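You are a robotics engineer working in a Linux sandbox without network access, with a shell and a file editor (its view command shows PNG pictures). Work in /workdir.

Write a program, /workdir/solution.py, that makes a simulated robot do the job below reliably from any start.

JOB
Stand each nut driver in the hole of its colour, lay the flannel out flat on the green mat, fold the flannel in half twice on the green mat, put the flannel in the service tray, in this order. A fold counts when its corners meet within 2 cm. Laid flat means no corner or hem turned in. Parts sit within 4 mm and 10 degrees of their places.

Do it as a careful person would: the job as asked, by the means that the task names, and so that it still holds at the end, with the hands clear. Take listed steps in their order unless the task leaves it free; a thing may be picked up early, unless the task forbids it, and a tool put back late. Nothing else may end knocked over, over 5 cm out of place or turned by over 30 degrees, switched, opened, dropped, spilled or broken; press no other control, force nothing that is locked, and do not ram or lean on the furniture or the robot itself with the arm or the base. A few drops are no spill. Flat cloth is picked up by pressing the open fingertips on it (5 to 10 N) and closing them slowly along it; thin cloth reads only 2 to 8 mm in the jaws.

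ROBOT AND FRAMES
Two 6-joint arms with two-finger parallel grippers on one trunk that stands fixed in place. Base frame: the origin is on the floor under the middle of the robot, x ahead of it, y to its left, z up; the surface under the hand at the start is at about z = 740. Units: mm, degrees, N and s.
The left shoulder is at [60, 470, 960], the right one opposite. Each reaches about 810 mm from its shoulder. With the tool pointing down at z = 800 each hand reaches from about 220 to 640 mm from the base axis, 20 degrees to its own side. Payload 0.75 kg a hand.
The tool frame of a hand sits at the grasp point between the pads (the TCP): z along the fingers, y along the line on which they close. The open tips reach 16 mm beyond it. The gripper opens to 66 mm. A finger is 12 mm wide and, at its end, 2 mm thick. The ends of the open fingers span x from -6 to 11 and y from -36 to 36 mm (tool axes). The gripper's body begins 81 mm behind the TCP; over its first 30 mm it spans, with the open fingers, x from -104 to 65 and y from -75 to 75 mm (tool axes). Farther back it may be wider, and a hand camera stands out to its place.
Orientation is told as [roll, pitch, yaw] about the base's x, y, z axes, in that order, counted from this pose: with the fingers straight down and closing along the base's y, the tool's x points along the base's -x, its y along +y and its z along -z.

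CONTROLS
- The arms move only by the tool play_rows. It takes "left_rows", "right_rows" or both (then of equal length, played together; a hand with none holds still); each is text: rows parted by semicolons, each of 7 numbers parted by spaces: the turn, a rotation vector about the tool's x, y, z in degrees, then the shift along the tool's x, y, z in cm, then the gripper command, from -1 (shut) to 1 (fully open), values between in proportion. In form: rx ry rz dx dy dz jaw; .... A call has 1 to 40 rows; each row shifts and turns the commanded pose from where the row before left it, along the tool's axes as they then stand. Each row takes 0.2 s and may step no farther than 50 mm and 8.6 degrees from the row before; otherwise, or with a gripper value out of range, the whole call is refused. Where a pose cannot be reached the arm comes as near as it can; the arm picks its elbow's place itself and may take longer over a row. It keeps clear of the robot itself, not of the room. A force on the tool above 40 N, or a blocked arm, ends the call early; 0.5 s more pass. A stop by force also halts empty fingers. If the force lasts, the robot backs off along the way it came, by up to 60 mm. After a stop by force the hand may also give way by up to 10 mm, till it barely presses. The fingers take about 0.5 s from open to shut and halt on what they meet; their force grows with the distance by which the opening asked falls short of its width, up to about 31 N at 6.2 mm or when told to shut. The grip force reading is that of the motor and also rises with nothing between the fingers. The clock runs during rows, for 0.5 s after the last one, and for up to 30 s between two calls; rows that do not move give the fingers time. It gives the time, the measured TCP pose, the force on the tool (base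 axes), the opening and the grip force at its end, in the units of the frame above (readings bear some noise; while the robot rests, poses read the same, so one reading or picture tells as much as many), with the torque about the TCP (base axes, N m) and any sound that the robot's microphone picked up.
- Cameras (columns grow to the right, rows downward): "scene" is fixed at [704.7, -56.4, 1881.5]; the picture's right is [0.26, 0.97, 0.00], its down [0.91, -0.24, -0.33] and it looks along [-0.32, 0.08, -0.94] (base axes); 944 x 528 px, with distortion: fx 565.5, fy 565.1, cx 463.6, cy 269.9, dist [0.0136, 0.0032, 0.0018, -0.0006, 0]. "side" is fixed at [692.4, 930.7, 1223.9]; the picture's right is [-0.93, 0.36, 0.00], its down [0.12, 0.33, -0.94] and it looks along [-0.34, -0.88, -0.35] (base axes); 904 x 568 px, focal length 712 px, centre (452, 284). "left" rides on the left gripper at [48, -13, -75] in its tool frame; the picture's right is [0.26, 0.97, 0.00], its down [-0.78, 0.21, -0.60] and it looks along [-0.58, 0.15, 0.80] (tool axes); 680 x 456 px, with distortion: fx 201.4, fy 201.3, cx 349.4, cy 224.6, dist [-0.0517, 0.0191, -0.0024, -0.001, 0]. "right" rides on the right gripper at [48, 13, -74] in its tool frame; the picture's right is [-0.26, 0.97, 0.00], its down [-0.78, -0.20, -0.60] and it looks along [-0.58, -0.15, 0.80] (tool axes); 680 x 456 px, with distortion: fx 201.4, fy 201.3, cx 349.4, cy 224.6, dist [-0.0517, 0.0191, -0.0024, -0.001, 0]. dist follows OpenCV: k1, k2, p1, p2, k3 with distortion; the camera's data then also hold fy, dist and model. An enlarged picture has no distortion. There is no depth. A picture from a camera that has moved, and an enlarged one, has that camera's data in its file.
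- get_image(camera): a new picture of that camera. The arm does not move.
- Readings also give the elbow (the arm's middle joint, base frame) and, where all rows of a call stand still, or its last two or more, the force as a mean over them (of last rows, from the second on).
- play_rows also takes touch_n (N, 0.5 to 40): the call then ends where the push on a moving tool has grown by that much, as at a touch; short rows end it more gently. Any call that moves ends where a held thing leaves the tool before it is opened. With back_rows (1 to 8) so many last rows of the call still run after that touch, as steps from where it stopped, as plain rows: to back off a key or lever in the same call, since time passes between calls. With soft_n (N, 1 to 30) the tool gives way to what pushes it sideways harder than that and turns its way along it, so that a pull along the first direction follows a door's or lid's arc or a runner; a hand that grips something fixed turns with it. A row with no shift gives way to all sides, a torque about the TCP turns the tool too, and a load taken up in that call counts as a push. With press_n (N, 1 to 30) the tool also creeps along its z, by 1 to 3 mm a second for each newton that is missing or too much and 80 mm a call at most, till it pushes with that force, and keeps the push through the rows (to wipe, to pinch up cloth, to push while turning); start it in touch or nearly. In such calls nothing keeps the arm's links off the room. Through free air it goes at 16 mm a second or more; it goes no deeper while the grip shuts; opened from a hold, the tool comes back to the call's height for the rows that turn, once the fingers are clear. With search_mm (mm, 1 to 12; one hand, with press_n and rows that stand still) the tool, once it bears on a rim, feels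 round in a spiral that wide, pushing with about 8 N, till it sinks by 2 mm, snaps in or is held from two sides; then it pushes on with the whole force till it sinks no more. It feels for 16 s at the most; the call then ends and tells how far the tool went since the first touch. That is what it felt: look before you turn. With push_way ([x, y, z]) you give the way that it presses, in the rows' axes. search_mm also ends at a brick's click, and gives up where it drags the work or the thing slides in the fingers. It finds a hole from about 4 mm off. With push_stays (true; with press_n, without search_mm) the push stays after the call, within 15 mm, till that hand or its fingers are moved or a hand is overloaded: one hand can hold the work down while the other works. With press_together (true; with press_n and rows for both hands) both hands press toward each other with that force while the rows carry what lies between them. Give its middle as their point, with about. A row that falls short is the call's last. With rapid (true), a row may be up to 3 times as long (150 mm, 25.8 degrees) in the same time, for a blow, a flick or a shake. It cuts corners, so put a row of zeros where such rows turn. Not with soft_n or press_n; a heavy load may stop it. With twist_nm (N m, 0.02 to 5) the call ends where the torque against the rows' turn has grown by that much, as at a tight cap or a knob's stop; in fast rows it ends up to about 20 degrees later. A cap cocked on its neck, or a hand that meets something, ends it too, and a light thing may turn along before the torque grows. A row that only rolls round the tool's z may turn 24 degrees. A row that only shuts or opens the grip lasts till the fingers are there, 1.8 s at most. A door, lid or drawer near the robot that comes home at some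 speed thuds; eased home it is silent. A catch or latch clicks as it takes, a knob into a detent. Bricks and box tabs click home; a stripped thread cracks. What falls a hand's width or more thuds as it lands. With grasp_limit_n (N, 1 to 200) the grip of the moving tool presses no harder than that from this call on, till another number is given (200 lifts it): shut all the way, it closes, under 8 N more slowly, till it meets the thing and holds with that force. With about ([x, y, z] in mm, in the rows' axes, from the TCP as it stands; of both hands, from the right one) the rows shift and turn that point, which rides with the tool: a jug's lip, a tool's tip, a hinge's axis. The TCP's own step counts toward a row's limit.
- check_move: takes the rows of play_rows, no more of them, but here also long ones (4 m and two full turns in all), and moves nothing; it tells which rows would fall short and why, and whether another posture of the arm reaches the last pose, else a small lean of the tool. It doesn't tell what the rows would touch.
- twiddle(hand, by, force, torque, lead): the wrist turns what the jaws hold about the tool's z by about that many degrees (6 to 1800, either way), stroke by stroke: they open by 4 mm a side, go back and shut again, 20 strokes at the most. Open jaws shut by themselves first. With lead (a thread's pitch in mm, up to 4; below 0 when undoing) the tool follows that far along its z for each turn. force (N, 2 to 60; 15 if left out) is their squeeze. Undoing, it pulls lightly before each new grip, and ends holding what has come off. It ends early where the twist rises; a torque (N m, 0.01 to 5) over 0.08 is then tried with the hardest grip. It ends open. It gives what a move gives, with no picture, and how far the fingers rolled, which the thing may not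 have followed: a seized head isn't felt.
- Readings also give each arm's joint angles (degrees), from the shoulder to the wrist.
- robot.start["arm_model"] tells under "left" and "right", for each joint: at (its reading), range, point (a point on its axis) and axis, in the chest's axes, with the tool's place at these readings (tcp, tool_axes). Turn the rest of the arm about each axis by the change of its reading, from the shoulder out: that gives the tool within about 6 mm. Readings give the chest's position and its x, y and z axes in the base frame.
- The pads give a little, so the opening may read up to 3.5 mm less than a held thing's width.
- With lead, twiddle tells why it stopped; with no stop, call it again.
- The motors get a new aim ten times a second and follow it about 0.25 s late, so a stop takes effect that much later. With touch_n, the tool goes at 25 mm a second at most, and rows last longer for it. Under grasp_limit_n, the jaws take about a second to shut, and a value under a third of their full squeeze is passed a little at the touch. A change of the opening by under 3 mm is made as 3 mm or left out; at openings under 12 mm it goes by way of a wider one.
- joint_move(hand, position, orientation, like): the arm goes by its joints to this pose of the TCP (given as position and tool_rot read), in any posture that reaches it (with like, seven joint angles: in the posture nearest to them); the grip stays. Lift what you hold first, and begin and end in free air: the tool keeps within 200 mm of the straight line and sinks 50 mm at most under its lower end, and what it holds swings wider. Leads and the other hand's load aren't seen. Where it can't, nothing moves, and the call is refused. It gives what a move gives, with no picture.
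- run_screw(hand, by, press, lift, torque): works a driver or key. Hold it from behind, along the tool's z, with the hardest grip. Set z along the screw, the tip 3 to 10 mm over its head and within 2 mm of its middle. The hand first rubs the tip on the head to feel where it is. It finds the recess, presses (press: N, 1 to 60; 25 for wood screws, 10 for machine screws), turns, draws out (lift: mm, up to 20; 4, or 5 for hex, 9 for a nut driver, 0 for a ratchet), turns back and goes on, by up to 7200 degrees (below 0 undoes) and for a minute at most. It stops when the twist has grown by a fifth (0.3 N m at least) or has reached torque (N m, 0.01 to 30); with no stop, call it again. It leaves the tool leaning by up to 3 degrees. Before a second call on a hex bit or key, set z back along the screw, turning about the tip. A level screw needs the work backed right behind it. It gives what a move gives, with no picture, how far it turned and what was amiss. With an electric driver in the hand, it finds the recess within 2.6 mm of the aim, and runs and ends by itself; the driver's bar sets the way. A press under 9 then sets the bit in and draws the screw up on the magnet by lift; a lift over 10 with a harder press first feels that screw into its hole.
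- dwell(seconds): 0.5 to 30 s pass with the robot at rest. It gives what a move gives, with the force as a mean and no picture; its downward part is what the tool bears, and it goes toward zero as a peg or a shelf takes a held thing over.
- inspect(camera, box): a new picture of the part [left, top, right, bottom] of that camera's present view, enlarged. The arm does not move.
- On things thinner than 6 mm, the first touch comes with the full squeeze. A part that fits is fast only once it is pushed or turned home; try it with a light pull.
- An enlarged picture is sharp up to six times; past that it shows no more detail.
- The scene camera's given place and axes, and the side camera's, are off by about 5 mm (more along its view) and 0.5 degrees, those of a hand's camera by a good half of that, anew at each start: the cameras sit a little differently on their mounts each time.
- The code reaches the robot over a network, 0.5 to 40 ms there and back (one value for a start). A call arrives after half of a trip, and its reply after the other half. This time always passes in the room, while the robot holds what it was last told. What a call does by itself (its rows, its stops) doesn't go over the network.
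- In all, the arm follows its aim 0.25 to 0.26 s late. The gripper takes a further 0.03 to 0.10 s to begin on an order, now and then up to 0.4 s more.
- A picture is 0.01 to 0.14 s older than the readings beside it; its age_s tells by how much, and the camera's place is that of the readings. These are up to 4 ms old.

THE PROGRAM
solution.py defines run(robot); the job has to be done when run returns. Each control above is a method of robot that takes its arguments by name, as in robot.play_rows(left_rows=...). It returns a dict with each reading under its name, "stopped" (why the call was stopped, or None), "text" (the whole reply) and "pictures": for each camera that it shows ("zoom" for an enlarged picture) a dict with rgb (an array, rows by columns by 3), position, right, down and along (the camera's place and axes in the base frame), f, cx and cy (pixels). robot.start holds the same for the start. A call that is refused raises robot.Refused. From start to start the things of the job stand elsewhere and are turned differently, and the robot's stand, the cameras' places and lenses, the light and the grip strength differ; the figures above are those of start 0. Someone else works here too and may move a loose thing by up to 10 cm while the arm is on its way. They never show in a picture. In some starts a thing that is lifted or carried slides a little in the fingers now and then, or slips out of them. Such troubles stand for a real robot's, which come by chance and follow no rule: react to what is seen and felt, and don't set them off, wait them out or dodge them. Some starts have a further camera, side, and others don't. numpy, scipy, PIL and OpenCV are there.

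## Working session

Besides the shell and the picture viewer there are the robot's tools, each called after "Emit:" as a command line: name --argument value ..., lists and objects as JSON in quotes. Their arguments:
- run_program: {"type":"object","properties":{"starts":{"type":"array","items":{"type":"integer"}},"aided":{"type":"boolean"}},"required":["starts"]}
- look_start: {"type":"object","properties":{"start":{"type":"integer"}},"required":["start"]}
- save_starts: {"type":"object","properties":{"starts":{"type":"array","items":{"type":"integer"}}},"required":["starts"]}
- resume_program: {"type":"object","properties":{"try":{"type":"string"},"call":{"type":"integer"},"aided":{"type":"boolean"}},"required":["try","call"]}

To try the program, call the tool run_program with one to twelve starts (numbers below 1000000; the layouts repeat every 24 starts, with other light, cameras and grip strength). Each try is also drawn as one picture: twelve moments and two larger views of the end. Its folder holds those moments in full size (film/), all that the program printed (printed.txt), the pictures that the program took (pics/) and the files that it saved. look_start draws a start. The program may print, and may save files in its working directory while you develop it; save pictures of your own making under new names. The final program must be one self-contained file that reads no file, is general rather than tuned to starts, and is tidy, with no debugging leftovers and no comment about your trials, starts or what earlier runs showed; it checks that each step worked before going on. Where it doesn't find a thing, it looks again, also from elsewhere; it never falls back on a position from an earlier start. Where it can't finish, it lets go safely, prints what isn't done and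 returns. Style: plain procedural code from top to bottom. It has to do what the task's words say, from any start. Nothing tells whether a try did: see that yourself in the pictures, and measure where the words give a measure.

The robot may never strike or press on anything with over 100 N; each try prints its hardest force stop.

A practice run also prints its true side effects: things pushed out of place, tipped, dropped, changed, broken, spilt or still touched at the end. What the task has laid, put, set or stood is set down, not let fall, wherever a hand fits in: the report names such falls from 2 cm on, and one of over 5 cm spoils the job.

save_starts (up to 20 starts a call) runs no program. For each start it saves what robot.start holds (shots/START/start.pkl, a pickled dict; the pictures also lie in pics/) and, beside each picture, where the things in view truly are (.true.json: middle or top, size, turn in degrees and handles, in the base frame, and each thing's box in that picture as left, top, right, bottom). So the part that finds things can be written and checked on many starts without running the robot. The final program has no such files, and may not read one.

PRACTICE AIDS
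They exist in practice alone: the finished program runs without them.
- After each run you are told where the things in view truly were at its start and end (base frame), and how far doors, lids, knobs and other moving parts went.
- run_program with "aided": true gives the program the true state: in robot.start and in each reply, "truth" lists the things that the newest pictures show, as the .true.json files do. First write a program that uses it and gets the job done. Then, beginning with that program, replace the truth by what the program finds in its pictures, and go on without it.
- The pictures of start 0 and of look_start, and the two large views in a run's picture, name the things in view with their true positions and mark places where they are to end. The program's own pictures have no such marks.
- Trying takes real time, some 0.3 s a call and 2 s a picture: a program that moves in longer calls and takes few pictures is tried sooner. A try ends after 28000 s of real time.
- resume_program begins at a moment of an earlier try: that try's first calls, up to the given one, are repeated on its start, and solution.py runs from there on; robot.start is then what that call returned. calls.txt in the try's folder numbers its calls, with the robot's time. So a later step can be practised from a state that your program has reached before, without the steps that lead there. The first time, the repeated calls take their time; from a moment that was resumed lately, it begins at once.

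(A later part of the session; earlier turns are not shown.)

View /workdir/dev/v.jpg

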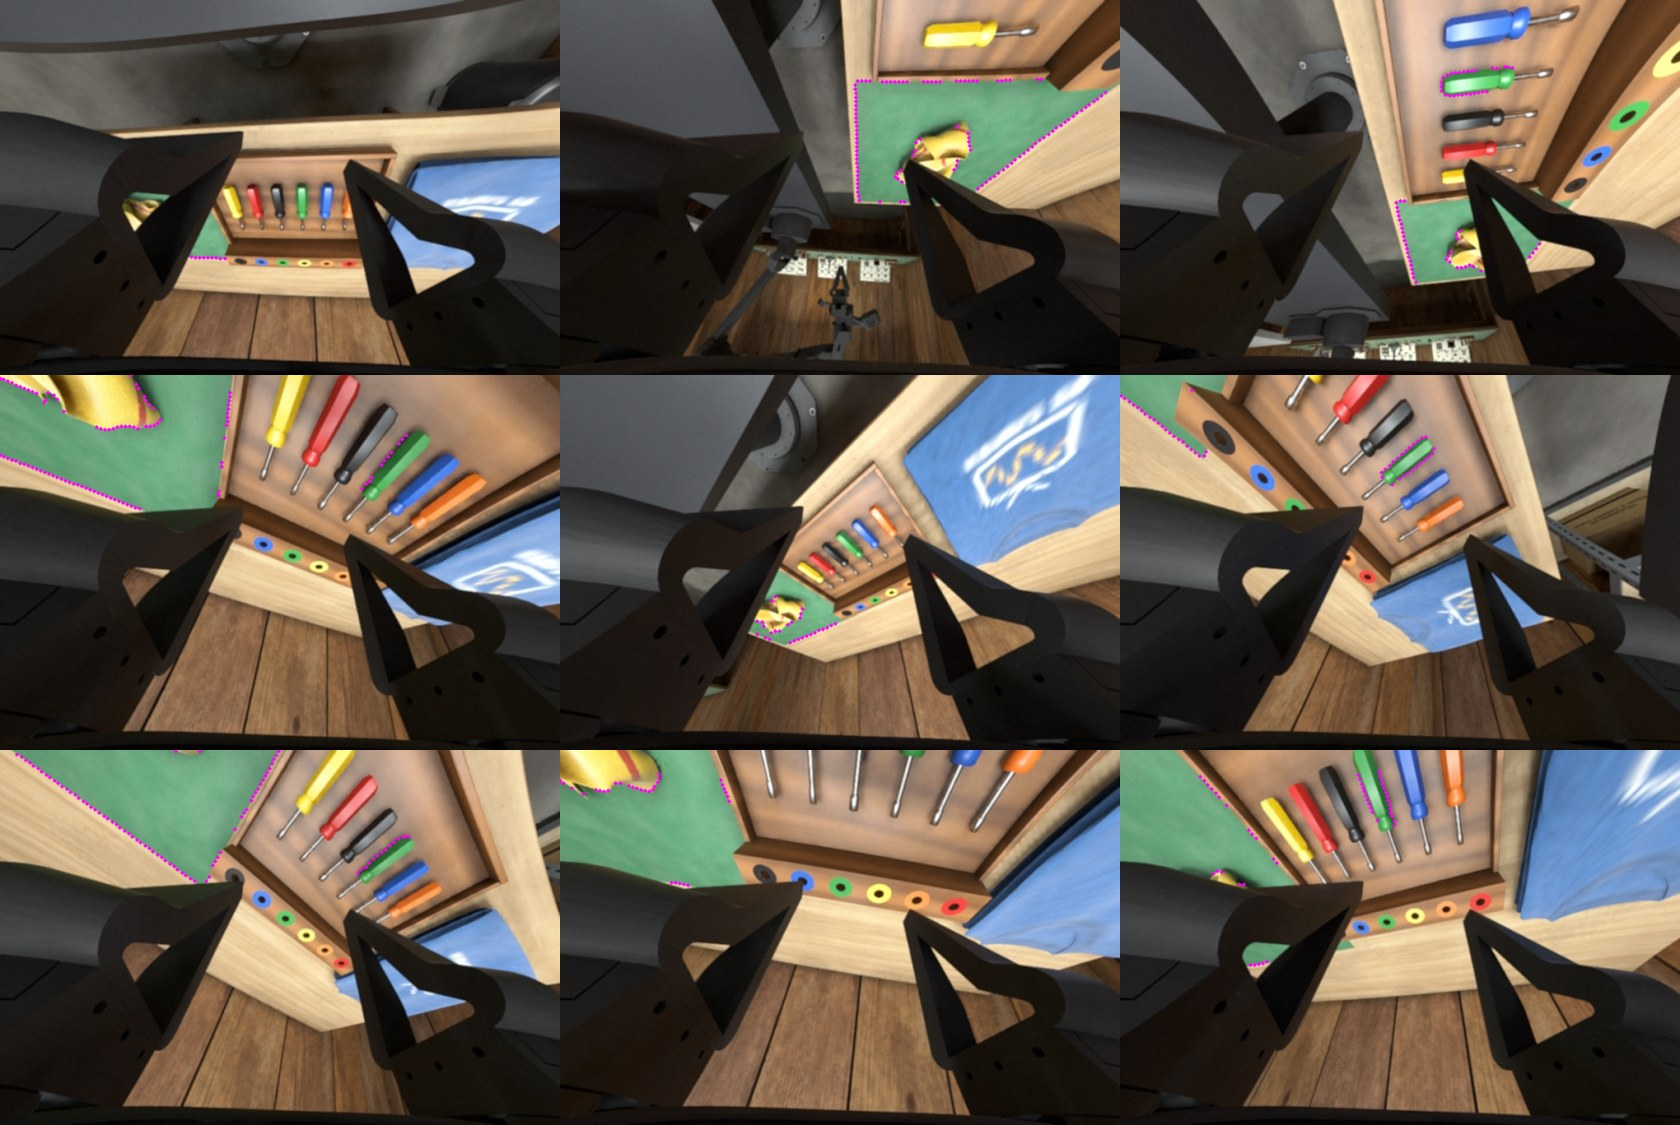

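```bash
cd /workdir; wc -l src/*; cat src/a_geometry.py src/d_motion.py
```

```text
   192 src/a_geometry.py
   115 src/b_cameras.py
   238 src/c_landmarks.py
   288 src/d_motion.py
    62 src/e_survey.py
   221 src/f_drivers.py
   172 src/g_standing.py
   165 src/h_cloth_sight.py
    66 src/i_hanging_sight.py
   275 src/j_cloth_moves.py
   240 src/k_spreading.py
   200 src/l_folding.py
    94 src/m_stowing.py
    85 src/y_dev.py
    26 src/z_run.py
  2439 total
"""Stand six nut drivers in their holes, then spread, fold and stow a flannel.

Units are mm, degrees and N in the robot's base frame. A pose is a pair (position, axes).
"""
import re
import time, pickle  # DEV
from types import SimpleNamespace

import cv2
import numpy as np
from scipy import ndimage
from scipy.optimize import least_squares
from scipy.spatial.transform import Rotation

HANDS = ("left", "right")
UP = np.array([0.0, 0.0, 1.0])
FINGERS_DOWN = np.diag([-1.0, 1.0, -1.0])

# The arms.
SHOULDER = {"left": np.array([60.0, 470.0, 960.0]), "right": np.array([60.0, -470.0, 960.0])}
JOINT_SIGN = {"left": np.array([-1, 1, 1, -1, 1, -1]), "right": np.ones(6)}
JOINT_LOW = np.array([-170.0, -100.0, 22.0, -171.0, -101.0, -171.0])
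JOINT_HIGH = np.array([170.0, 68.6, 172.0, 171.0, 122.0, 171.0])
UPPER_ARM, FOREARM, WRIST = np.array([59.5, 0.0, 300.0]), 300.0, 199.75
TIP = np.array([5.0, 0.0, 16.0])  # between the fingertips, in the tool's axes
FULLY_OPEN = 66.0

# The workplace. The tray's x runs from its near wall to its rail, from the row of holes.
TABLE_Z = 740.0
MAT_HALF = np.array([200.0, 235.0])
RAIL_Z, TRAY_FLOOR_Z = 798.0, 746.0
TRAY_OUTSIDE = ((-267.0, -165.0), (25.0, 165.0))
TRAY_INSIDE = ((-259.0, -157.0), (-25.0, 157.0))
HOLE_PITCH, RING_RADIUS = 52.0, 16.0

S = SimpleNamespace()  # what the program knows of the robot and the room


class Trouble(Exception):
    """A step could not be carried out."""


# ---------------------------------------------------------------- geometry

def unit(v):
    v = np.asarray(v, float)
    return v / (np.linalg.norm(v, axis=-1, keepdims=True) + 1e-12)


def length(v):
    return np.linalg.norm(v, axis=-1)


def at_height(xy, z):
    xy = np.asarray(xy, float)[..., :2]
    return np.concatenate([xy, np.full(xy.shape[:-1] + (1,), float(z))], -1)


def heading(v):
    return np.degrees(np.arctan2(v[1], v[0]))


def direction(angle):
    return np.array([np.cos(np.radians(angle)), np.sin(np.radians(angle))])


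def across(v):
    return np.array([-v[1], v[0]])


def wrap(angle, period=360.0):
    return (angle + period / 2) % period - period / 2


def turned(vector):
    return cv2.Rodrigues(np.radians(np.asarray(vector, float)))[0]


def turn_of(axes):
    return Rotation.from_matrix(axes).as_rotvec(degrees=True)


def about_z(angle):
    c, s = direction(angle)
    return np.array([[c, -s, 0.0], [s, c, 0.0], [0.0, 0.0, 1.0]])


def about_y(angle):
    c, s = direction(angle)
    return np.array([[c, 0.0, s], [0.0, 1.0, 0.0], [-s, 0.0, c]])


def tool_axes(yaw, lean=0.0):
    """Fingers down and closing across the yaw, their tips leaning toward the yaw."""
    return about_z(yaw) @ about_y(-lean) @ FINGERS_DOWN


def to_frame(frame, xy):
    """Base coordinates into those of a flat frame (x, y, yaw)."""
    return (np.asarray(xy, float)[..., :2] - frame[:2]) @ about_z(frame[2])[:2, :2]


def from_frame(frame, xy):
    return frame[:2] + np.asarray(xy, float)[..., :2] @ about_z(frame[2])[:2, :2].T


def within(frame, box, xy, margin=0.0):
    local = to_frame(frame, xy)
    return np.all((local > np.subtract(box[0], margin)) & (local < np.add(box[1], margin)), -1)


# ---------------------------------------------------------------- kinematics
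# An arm's model holds six offsets of its joints, the shift of its base and the base's tilt.
# Without one, the fitted model is meant; AS_READ gives the pose that the robot reports.

AS_READ = np.zeros(11)
TCP = np.zeros(3)


def arm_chain(hand, q, model=None):
    """The tool's pose, with the axes of the six joints and a point on each."""
    model = S.model[hand] if model is None else model
    q, shoulder = q + model[:6], SHOULDER[hand] + model[6:9]
    waist = turned([model[9], model[10], 0]) @ about_z(q[0])
    fore = waist @ about_y(q[1] + q[2])
    roll = fore @ about_z(q[3])
    axes = roll @ about_y(q[4]) @ about_z(q[5])
    elbow = shoulder + waist @ about_y(q[1]) @ UPPER_ARM
    wrist = elbow + FOREARM * fore[:, 2]
    spins = np.array([waist[:, 2], waist[:, 1], waist[:, 1], fore[:, 2], roll[:, 1], axes[:, 2]])
    return wrist + WRIST * axes[:, 2], axes, spins, np.array([shoulder, shoulder, elbow, wrist, wrist, wrist])


def tool_pose(hand, q, point=TCP, model=None):
    position, axes = arm_chain(hand, q, model)[:2]
    return position + axes @ point, axes


def solve_near(hand, place, axes, near, point=TIP, freedom=8.0, model=None):
    """Joint angles close to `near` that bring a point of the tool to a place.

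    The orientation gives way at the joints' ends and where the wrist is straight.
    """
    low, high = (JOINT_LOW, JOINT_HIGH) if model is None else (JOINT_LOW - 30, JOINT_HIGH + 30)
    q = np.clip(near, low, high)
    for _ in range(25):
        position, now, spins, points = arm_chain(hand, q, model)
        position = position + now @ point
        slope = np.vstack([np.radians(np.cross(spins, position - points).T) * 8, spins.T, np.eye(6) / freedom])
        error = np.r_[(place - position) * 8, turn_of(axes @ now.T), (near - q) / freedom]
        step = np.linalg.lstsq(slope, error, rcond=None)[0]
        stuck = ((q >= high) & (step > 0)) | ((q <= low) & (step < 0))
        if stuck.any():
            step = np.linalg.lstsq(slope * ~stuck, error, rcond=None)[0]
        size = np.abs(step).max()
        q = np.clip(q + step * min(1.0, 12.0 / (size + 1e-9)), low, high)
        if size < 0.01:
            break
    return q


def postures(hand, place, axes, point=TIP, margin=0.0):
    """All joint angles within the joints' ranges that give exactly this pose."""
    model = S.model[hand]
    level = turned([-model[9], -model[10], 0])
    wrist = level @ (place - axes @ (point + WRIST * UP) - SHOULDER[hand] - model[6:9])
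    upper = length(UPPER_ARM)
    cosine = (wrist @ wrist - upper ** 2 - FOREARM ** 2) / (2 * upper * FOREARM)
    if abs(cosine) > 1:
        return []
    bend, crank = np.degrees(np.arccos(cosine)), heading(UPPER_ARM[[2, 0]])
    q1, q3 = heading(wrist), bend + crank
    q2 = heading([wrist[2], length(wrist[:2])]) - heading([upper, 0] + FOREARM * direction(bend)) - crank
    rest = (about_z(q1) @ about_y(q2 + q3)).T @ level @ axes
    q4, q6 = heading(rest[:2, 2]), heading([-rest[2, 0], rest[2, 1]])
    q5 = np.degrees(np.arccos(np.clip(rest[2, 2], -1, 1)))
    found = wrap(np.array([[q1, q2, q3, q4, q5, q6], [q1, q2, q3, q4 + 180, -q5, q6 + 180]]) - model[:6])
    return [q for q in found if np.all((q > JOINT_LOW + margin) & (q < JOINT_HIGH - margin))]


def other_hand(hand):
    return HANDS[1 - HANDS.index(hand)]


def bearing(hand, place):
    return heading(np.asarray(place)[:2] - SHOULDER[hand][:2])


def distance_from(hand, place):
    return length(np.asarray(place)[..., :2] - SHOULDER[hand][:2])


# ---------------------------------------------------------------- moving the arms
# The joints stick: each comes to rest short of its command. So the command leads the wanted
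# angle in the direction of travel, by a lag that is learned on the way.

USUAL_LAG = np.array([[-0.25, -1.0, -0.7, -0.5, -0.35, -0.6], [0.25, 0.3, 0.7, 0.5, 0.35, 0.6]])
GRIPPER_CORNERS = np.array([[x, side * y, z] for side in (-1, 1) for x, y, z in (
    (5, 36, 16), (14, 38, -15), (22, 42, -45), (65, 45, -81), (0, 75, -81), (0, 75, -92), (-104, 25, -81), (-55, 0, -70))], float)
TRAVEL_Z = 915.0


def read_pose(reply, hand):
    axes = Rotation.from_euler("xyz", reply[hand + "_tool_rot"], degrees=True).as_matrix() @ FINGERS_DOWN
    return np.array(reply[hand + "_position"], float), axes


def note(reply):
    S.last = reply
    for hand in HANDS:
        rounded = np.delete(reply[hand + "_joint angles"], 2) * JOINT_SIGN[hand]
        S.reading[hand] = solve_near(hand, *read_pose(reply, hand), rounded, TCP, 3.0, AS_READ)


def begin(robot):
    S.robot = robot
    S.model = {hand: np.zeros(11) for hand in HANDS}
    S.mount = {name: np.zeros(6) for name in HANDS + ("scene",)}
    S.reading, S.holes, S.tray, S.standing, S.lying = {}, {}, None, set(), {}
    note(robot.start)
    S.goal = dict(S.reading)
    S.command = {hand: read_pose(robot.start, hand) for hand in HANDS}
    S.lead = {hand: np.zeros(6) for hand in HANDS}
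    S.lag = {hand: USUAL_LAG.copy() for hand in HANDS}
    S.opening = {hand: FULLY_OPEN for hand in HANDS}
    S.adrift = {hand: True for hand in HANDS}
    S.lens = {"scene": robot.start["pictures"]["scene"]}
    for hand in HANDS:
        place, axes = S.command[hand]
        S.lens[hand] = shifted(robot.start["pictures"][hand], axes.T, -axes.T @ place)


def width(hand):
    return S.last[hand + "_width"]


def now_at(hand, point=TIP):
    return tool_pose(hand, S.reading[hand], point)


def aimed_at(hand, point=TIP):
    return tool_pose(hand, S.goal[hand], point)


def go_by_joints(hand, q):
    """Command joint angles outright, which needs no straight path; returns whether that worked."""
    place, axes = tool_pose(hand, q, TCP, AS_READ)
    angles = Rotation.from_matrix(axes @ FINGERS_DOWN).as_euler("xyz", degrees=True)
    try:
        note(S.robot.joint_move(hand=hand, position=place.tolist(), orientation=angles.tolist(),
                                like=np.insert(q * JOINT_SIGN[hand], 2, 0.0).tolist()))
    except S.robot.Refused as refusal:
        log("joint move refused", refusal)  # DEV
        return False
    S.command[hand], S.adrift[hand] = (place, axes), bool(S.last["stopped"])
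    report([hand], 0, {"joints": 1}, S.last["stopped"])  # DEV
    return not S.adrift[hand]


def bulge(hand, q):
    """How far the fingertips stray from the straight line when the joints go to these angles."""
    ends = [tool_pose(hand, angles, TIP)[0] for angles in (S.reading[hand], q, (S.reading[hand] + q) / 2)]
    return length(ends[2] - (ends[0] + ends[1]) / 2)


def rows_for(commands, openings, pace):
    """Rows of text, the pose that each leaves commanded and the command that each belongs to."""
    rows, poses, sources = {hand: [] for hand in commands}, {hand: [S.command[hand]] for hand in commands}, []
    for i in range(len(next(iter(commands.values())))):
        aims = {hand: tool_pose(hand, commands[hand][i], TCP, AS_READ) for hand in commands}
        moves = {hand: (aims[hand][0] - poses[hand][-1][0], turn_of(poses[hand][-1][1].T @ aims[hand][1]))
                 for hand in commands}
        parts = max(int(max(length(shift) / 49.5, length(turn) / 8.5) / pace) + 1 for shift, turn in moves.values())
        sources += [i] * parts
        for hand, (shift, turn) in moves.items():
            for _ in range(parts):
                place, axes = poses[hand][-1]
                jaw = 2 * openings[hand][i] / FULLY_OPEN - 1
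                rows[hand].append(" ".join("%.4f" % v for v in (*turn / parts, *axes.T @ shift / parts / 10, jaw)))
                poses[hand].append((place + shift / parts, axes @ turned(turn / parts)))
    return rows, poses, sources


def play(commands, openings, **options):
    """Play commanded joint angles as rows; returns why the robot stopped early, or None."""
    rows, poses, sources = rows_for(commands, openings, 3 if "rapid" in options else 1)
    for first in range(0, len(sources), 40):
        note(S.robot.play_rows(**{hand + "_rows": "; ".join(rows[hand][first:first + 40]) for hand in rows}, **options))
        stopped, short = S.last["stopped"], re.search(r"row (\d+)[^()]*short", S.last["text"])
        for hand in commands:
            S.command[hand] = poses[hand][min(first + 40, len(sources))]
            S.opening[hand] = openings[hand][-1]
        report(commands, len(sources), options, stopped or (short and "fell short"))  # DEV
        if short and not stopped:
            i = sources[first + int(short.group(1)) - 1]
            if "this posture" in S.last["text"] and "body" not in S.last["text"] and all(
                    bulge(hand, commands[hand][i]) < 15 and go_by_joints(hand, commands[hand][i]) for hand in commands):
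                rest = [{hand: values[hand][i + 1:] for hand in commands} for values in (commands, openings)]
                return play(*rest, **options)
            stopped = "out of reach"
        if stopped or "press_n" in options:
            for hand in commands:
                axes = S.command[hand][1]
                S.goal[hand] = S.reading[hand]
                place, read_axes = tool_pose(hand, S.goal[hand] + S.lead[hand], TCP, AS_READ)
                S.command[hand] = (place, axes if length(turn_of(axes.T @ read_axes)) < 3 else read_axes)
                S.adrift[hand] = True
        if stopped:
            return stopped
    return None


def follow(paths, opening=None, **options):
    """Move through joint angles, one row each, the hands together."""
    count = max(len(path) for path in paths.values())
    commands, openings = {}, {}
    for hand, path in paths.items():
        commands[hand] = []
        for q in list(path) + [path[-1]] * (count - len(path)):
            if np.abs(q - S.goal[hand]).max() > 1e-6:
                S.lead[hand] = np.clip(S.lead[hand] + 8 * (q - S.goal[hand]), *S.lag[hand])
            S.goal[hand] = q
            commands[hand].append(q + S.lead[hand])
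        openings[hand] = np.broadcast_to(S.opening[hand] if opening is None else opening, count)
    return play(commands, openings, **options)


def anchor(hand):
    """In free air, set the command afresh after a stop has left it unknown."""
    q = S.reading[hand]
    if S.adrift[hand] and go_by_joints(hand, q + S.lead[hand]):
        S.goal[hand] = q


def settle(hands, tolerance=2.0, point=TIP):
    """In free air, nudge the joints that are off until the tool has come to where it is wanted."""
    for turn in range(4):
        commands = {}
        for hand in hands:
            if np.abs(S.goal[hand] - S.reading[hand]).max() > 3:
                S.goal[hand] = solve_near(hand, *aimed_at(hand, point), S.reading[hand], point)
            miss, lead, lag = S.goal[hand] - S.reading[hand], S.lead[hand], S.lag[hand]
            pushing = np.array([lead <= lag[0] + 1e-6, lead >= lag[1] - 1e-6])
            if turn == 0 and not S.adrift[hand]:
                lag[:] = np.sort(np.clip(lag + 0.4 * miss * pushing, USUAL_LAG - 1.2, USUAL_LAG + 1.2), 0)
            place = now_at(hand, point)[0]
            if length(place - aimed_at(hand, point)[0]) > tolerance:
                _, _, spins, points = arm_chain(hand, S.reading[hand])
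                matters = np.radians(np.abs(miss)) * length(np.cross(spins, place - points)) > 0.4 * tolerance
                middle, half = lag.mean(0), 0.4 * (lag[1] - lag[0])
                nudged = np.where(miss > 0, np.maximum(lead + 0.8 * miss, middle + half),
                                  np.minimum(lead + 0.8 * miss, middle - half))
                S.lead[hand] = np.where(matters, nudged, lead)
                if matters.any():
                    commands[hand] = [S.goal[hand] + S.lead[hand]]
        if not commands or play(commands, {hand: [S.opening[hand]] for hand in commands}):
            return


def line(hand, start, place, axes=None, point=TIP, step=36.0, count=None):
    """Joint angles along a straight line from those at `start`."""
    from_place, from_axes = tool_pose(hand, start, point)
    turn = np.zeros(3) if axes is None else turn_of(from_axes.T @ axes)
    count = count or int(max(length(place - from_place) / step, length(turn) / 6.5)) + 1
    path = [start]
    for share in np.arange(1, count + 1) / count:
        aim = from_place + share * (place - from_place)
        path.append(solve_near(hand, aim, from_axes @ turned(share * turn), path[-1], point))
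    return path[1:]


def move(hand, place, axes=None, point=TIP, step=36.0, opening=None, **options):
    return follow({hand: line(hand, S.goal[hand], place, axes, point, step)}, opening, **options)


def headroom(hand, q, load=(), ground=830.0):
    """How far the gripper and its load are above the ground and the things that stand on it."""
    points, as_read = (place + np.vstack([GRIPPER_CORNERS, *load]) @ axes.T
                       for place, axes in (tool_pose(hand, q), tool_pose(hand, q, TCP, AS_READ)))
    tops = np.where(np.minimum(points[:, 0], as_read[:, 0]) < 182, 864.0, ground)
    if S.holes:
        tops[within(S.tray, TRAY_OUTSIDE, points, 60 if ground > 785 else 0)] = 778.0 if ground > 730 else 765.0
        tops[within(S.tray, ((-25, -165), (25, 165)), points, 15)] = RAIL_Z + 8
        for colour in S.standing:
            tops[length(points[:, :2] - S.holes[colour]) < 42] = 888.0
    return (points[:, 2] - tops).min()


def arms_apart(hand, q):
    """The width of the widest upright gap between this arm and the other one as it stands."""
    ways, spread = direction(np.arange(0, 360, 10.0)), []
    for arm, angles in ((hand, q), (other_hand(hand), S.reading[other_hand(hand)])):
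        place, axes, _, joints = arm_chain(arm, angles)
        spread.append(((place + GRIPPER_CORNERS @ axes.T)[:, :2] @ ways, joints[:, :2] @ ways))
    return np.max(np.minimum(spread[0][0].min(0), spread[0][1].min(0) - 45) - np.maximum(spread[1][0].max(0), spread[1][1].max(0) + 45))


def swing(hand, start, end, load=(), spare=20.0, step=40.0):
    """Joint angles from one posture to another, raised where the gripper would come too low."""
    poses = [tool_pose(hand, start + share * (end - start)) for share in np.linspace(0, 1, 13)]
    count = int(12 * max(max(length(b[0] - a[0]) / step, length(turn_of(a[1].T @ b[1])) / 7.0)
                         for a, b in zip(poses, poses[1:]))) + 1
    count = max(count, int(np.abs(end - start).max() / 9) + 1)
    path = start + np.linspace(0, 1, count + 1)[:, None] * (end - start)
    for _ in range(3):
        lack = np.array([max(0.0, spare - headroom(hand, q, load)) for q in path])
        lack[[0, -1]] = 0
        if lack.max() < 2:
            break
        rows = np.arange(len(path))
        lift = np.max(lack[:, None] - 15.0 * np.abs(rows[:, None] - rows), 0).clip(0)
        for i in rows[1:-1]:
            place, axes = tool_pose(hand, path[i])
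            path[i] = solve_near(hand, place + lift[i] * UP, axes, path[i], TCP, 1.5)
    return list(path[1:])


def rise(hand, start, z):
    """Joint angles that take the fingertips straight up to a height, if they are lower."""
    tip = tool_pose(hand, start, TIP)[0]
    return line(hand, start, at_height(tip, z)) if tip[2] < z - 2 else [start]


def travel(hand, end, opening=None, floor=TRAVEL_Z):
    """Take an empty hand up, across and down to a posture."""
    for attempt in range(3):
        up = rise(hand, S.goal[hand], floor + 60 * attempt)
        down = rise(hand, end, floor + 60 * attempt)[::-1]
        if S.adrift[hand]:
            follow({hand: up})
            anchor(hand)
            up = [S.goal[hand]]
        if attempt == 2 and go_by_joints(hand, down[0]):
            S.goal[hand], up = down[0], down[:1]
        stopped = follow({hand: up + swing(hand, up[-1], down[0]) + down[1:] + [end]}, opening)
        if not stopped:
            if np.abs(S.reading[hand] - end).max() > 12 and bulge(hand, end) < 25:
                go_by_joints(hand, end + S.lead[hand])
            return
    raise Trouble("the %s arm was stopped on its way: %s" % (hand, stopped))


def nearest_posture(hand, options):
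    return min(options, key=lambda q: np.abs(q - S.goal[hand]).sum())


def set_opening(hands, opening, rows=2, **options):
    return follow({hand: [S.goal[hand]] * rows for hand in hands}, opening, **options)


def parking(hand, region):
    """A posture near the shoulder in which the hand hides nothing of a region from above."""
    outline = cv2.convexHull(project(camera_at("scene"), region).astype(np.float32))
    for inward in (0, 25, 50, 75):
        yaw = -inward if hand == "left" else inward
        place = at_height(SHOULDER[hand][:2] + 190 * direction(yaw), 990)
        q = nearest_posture(hand, postures(hand, place, tool_axes(yaw)))
        position, axes = tool_pose(hand, q)
        pixels = project(camera_at("scene"), position + GRIPPER_CORNERS @ axes.T)
        if all(cv2.pointPolygonTest(outline, tuple(pixel), True) < -4 for pixel in pixels):
            break
    return q


def park(hands, region):
    for hand in hands:
        q = parking(hand, region)
        if np.abs(q - S.goal[hand]).max() > 3:
            travel(hand, q)


def mat_corners(margin=0.0):
    return at_height(from_frame(S.mat, (MAT_HALF + margin) * np.array([[-1, -1], [1, -1], [1, 1], [-1, 1]])), TABLE_Z)


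def tray_corners(margin=0.0):
    (x0, y0), (x1, y1) = np.add(TRAY_OUTSIDE, [[-margin], [margin]])
    return at_height(from_frame(S.tray, [[x0, y0], [x1, y0], [x1, y1], [x0, y1]]), TRAY_FLOOR_Z)
```

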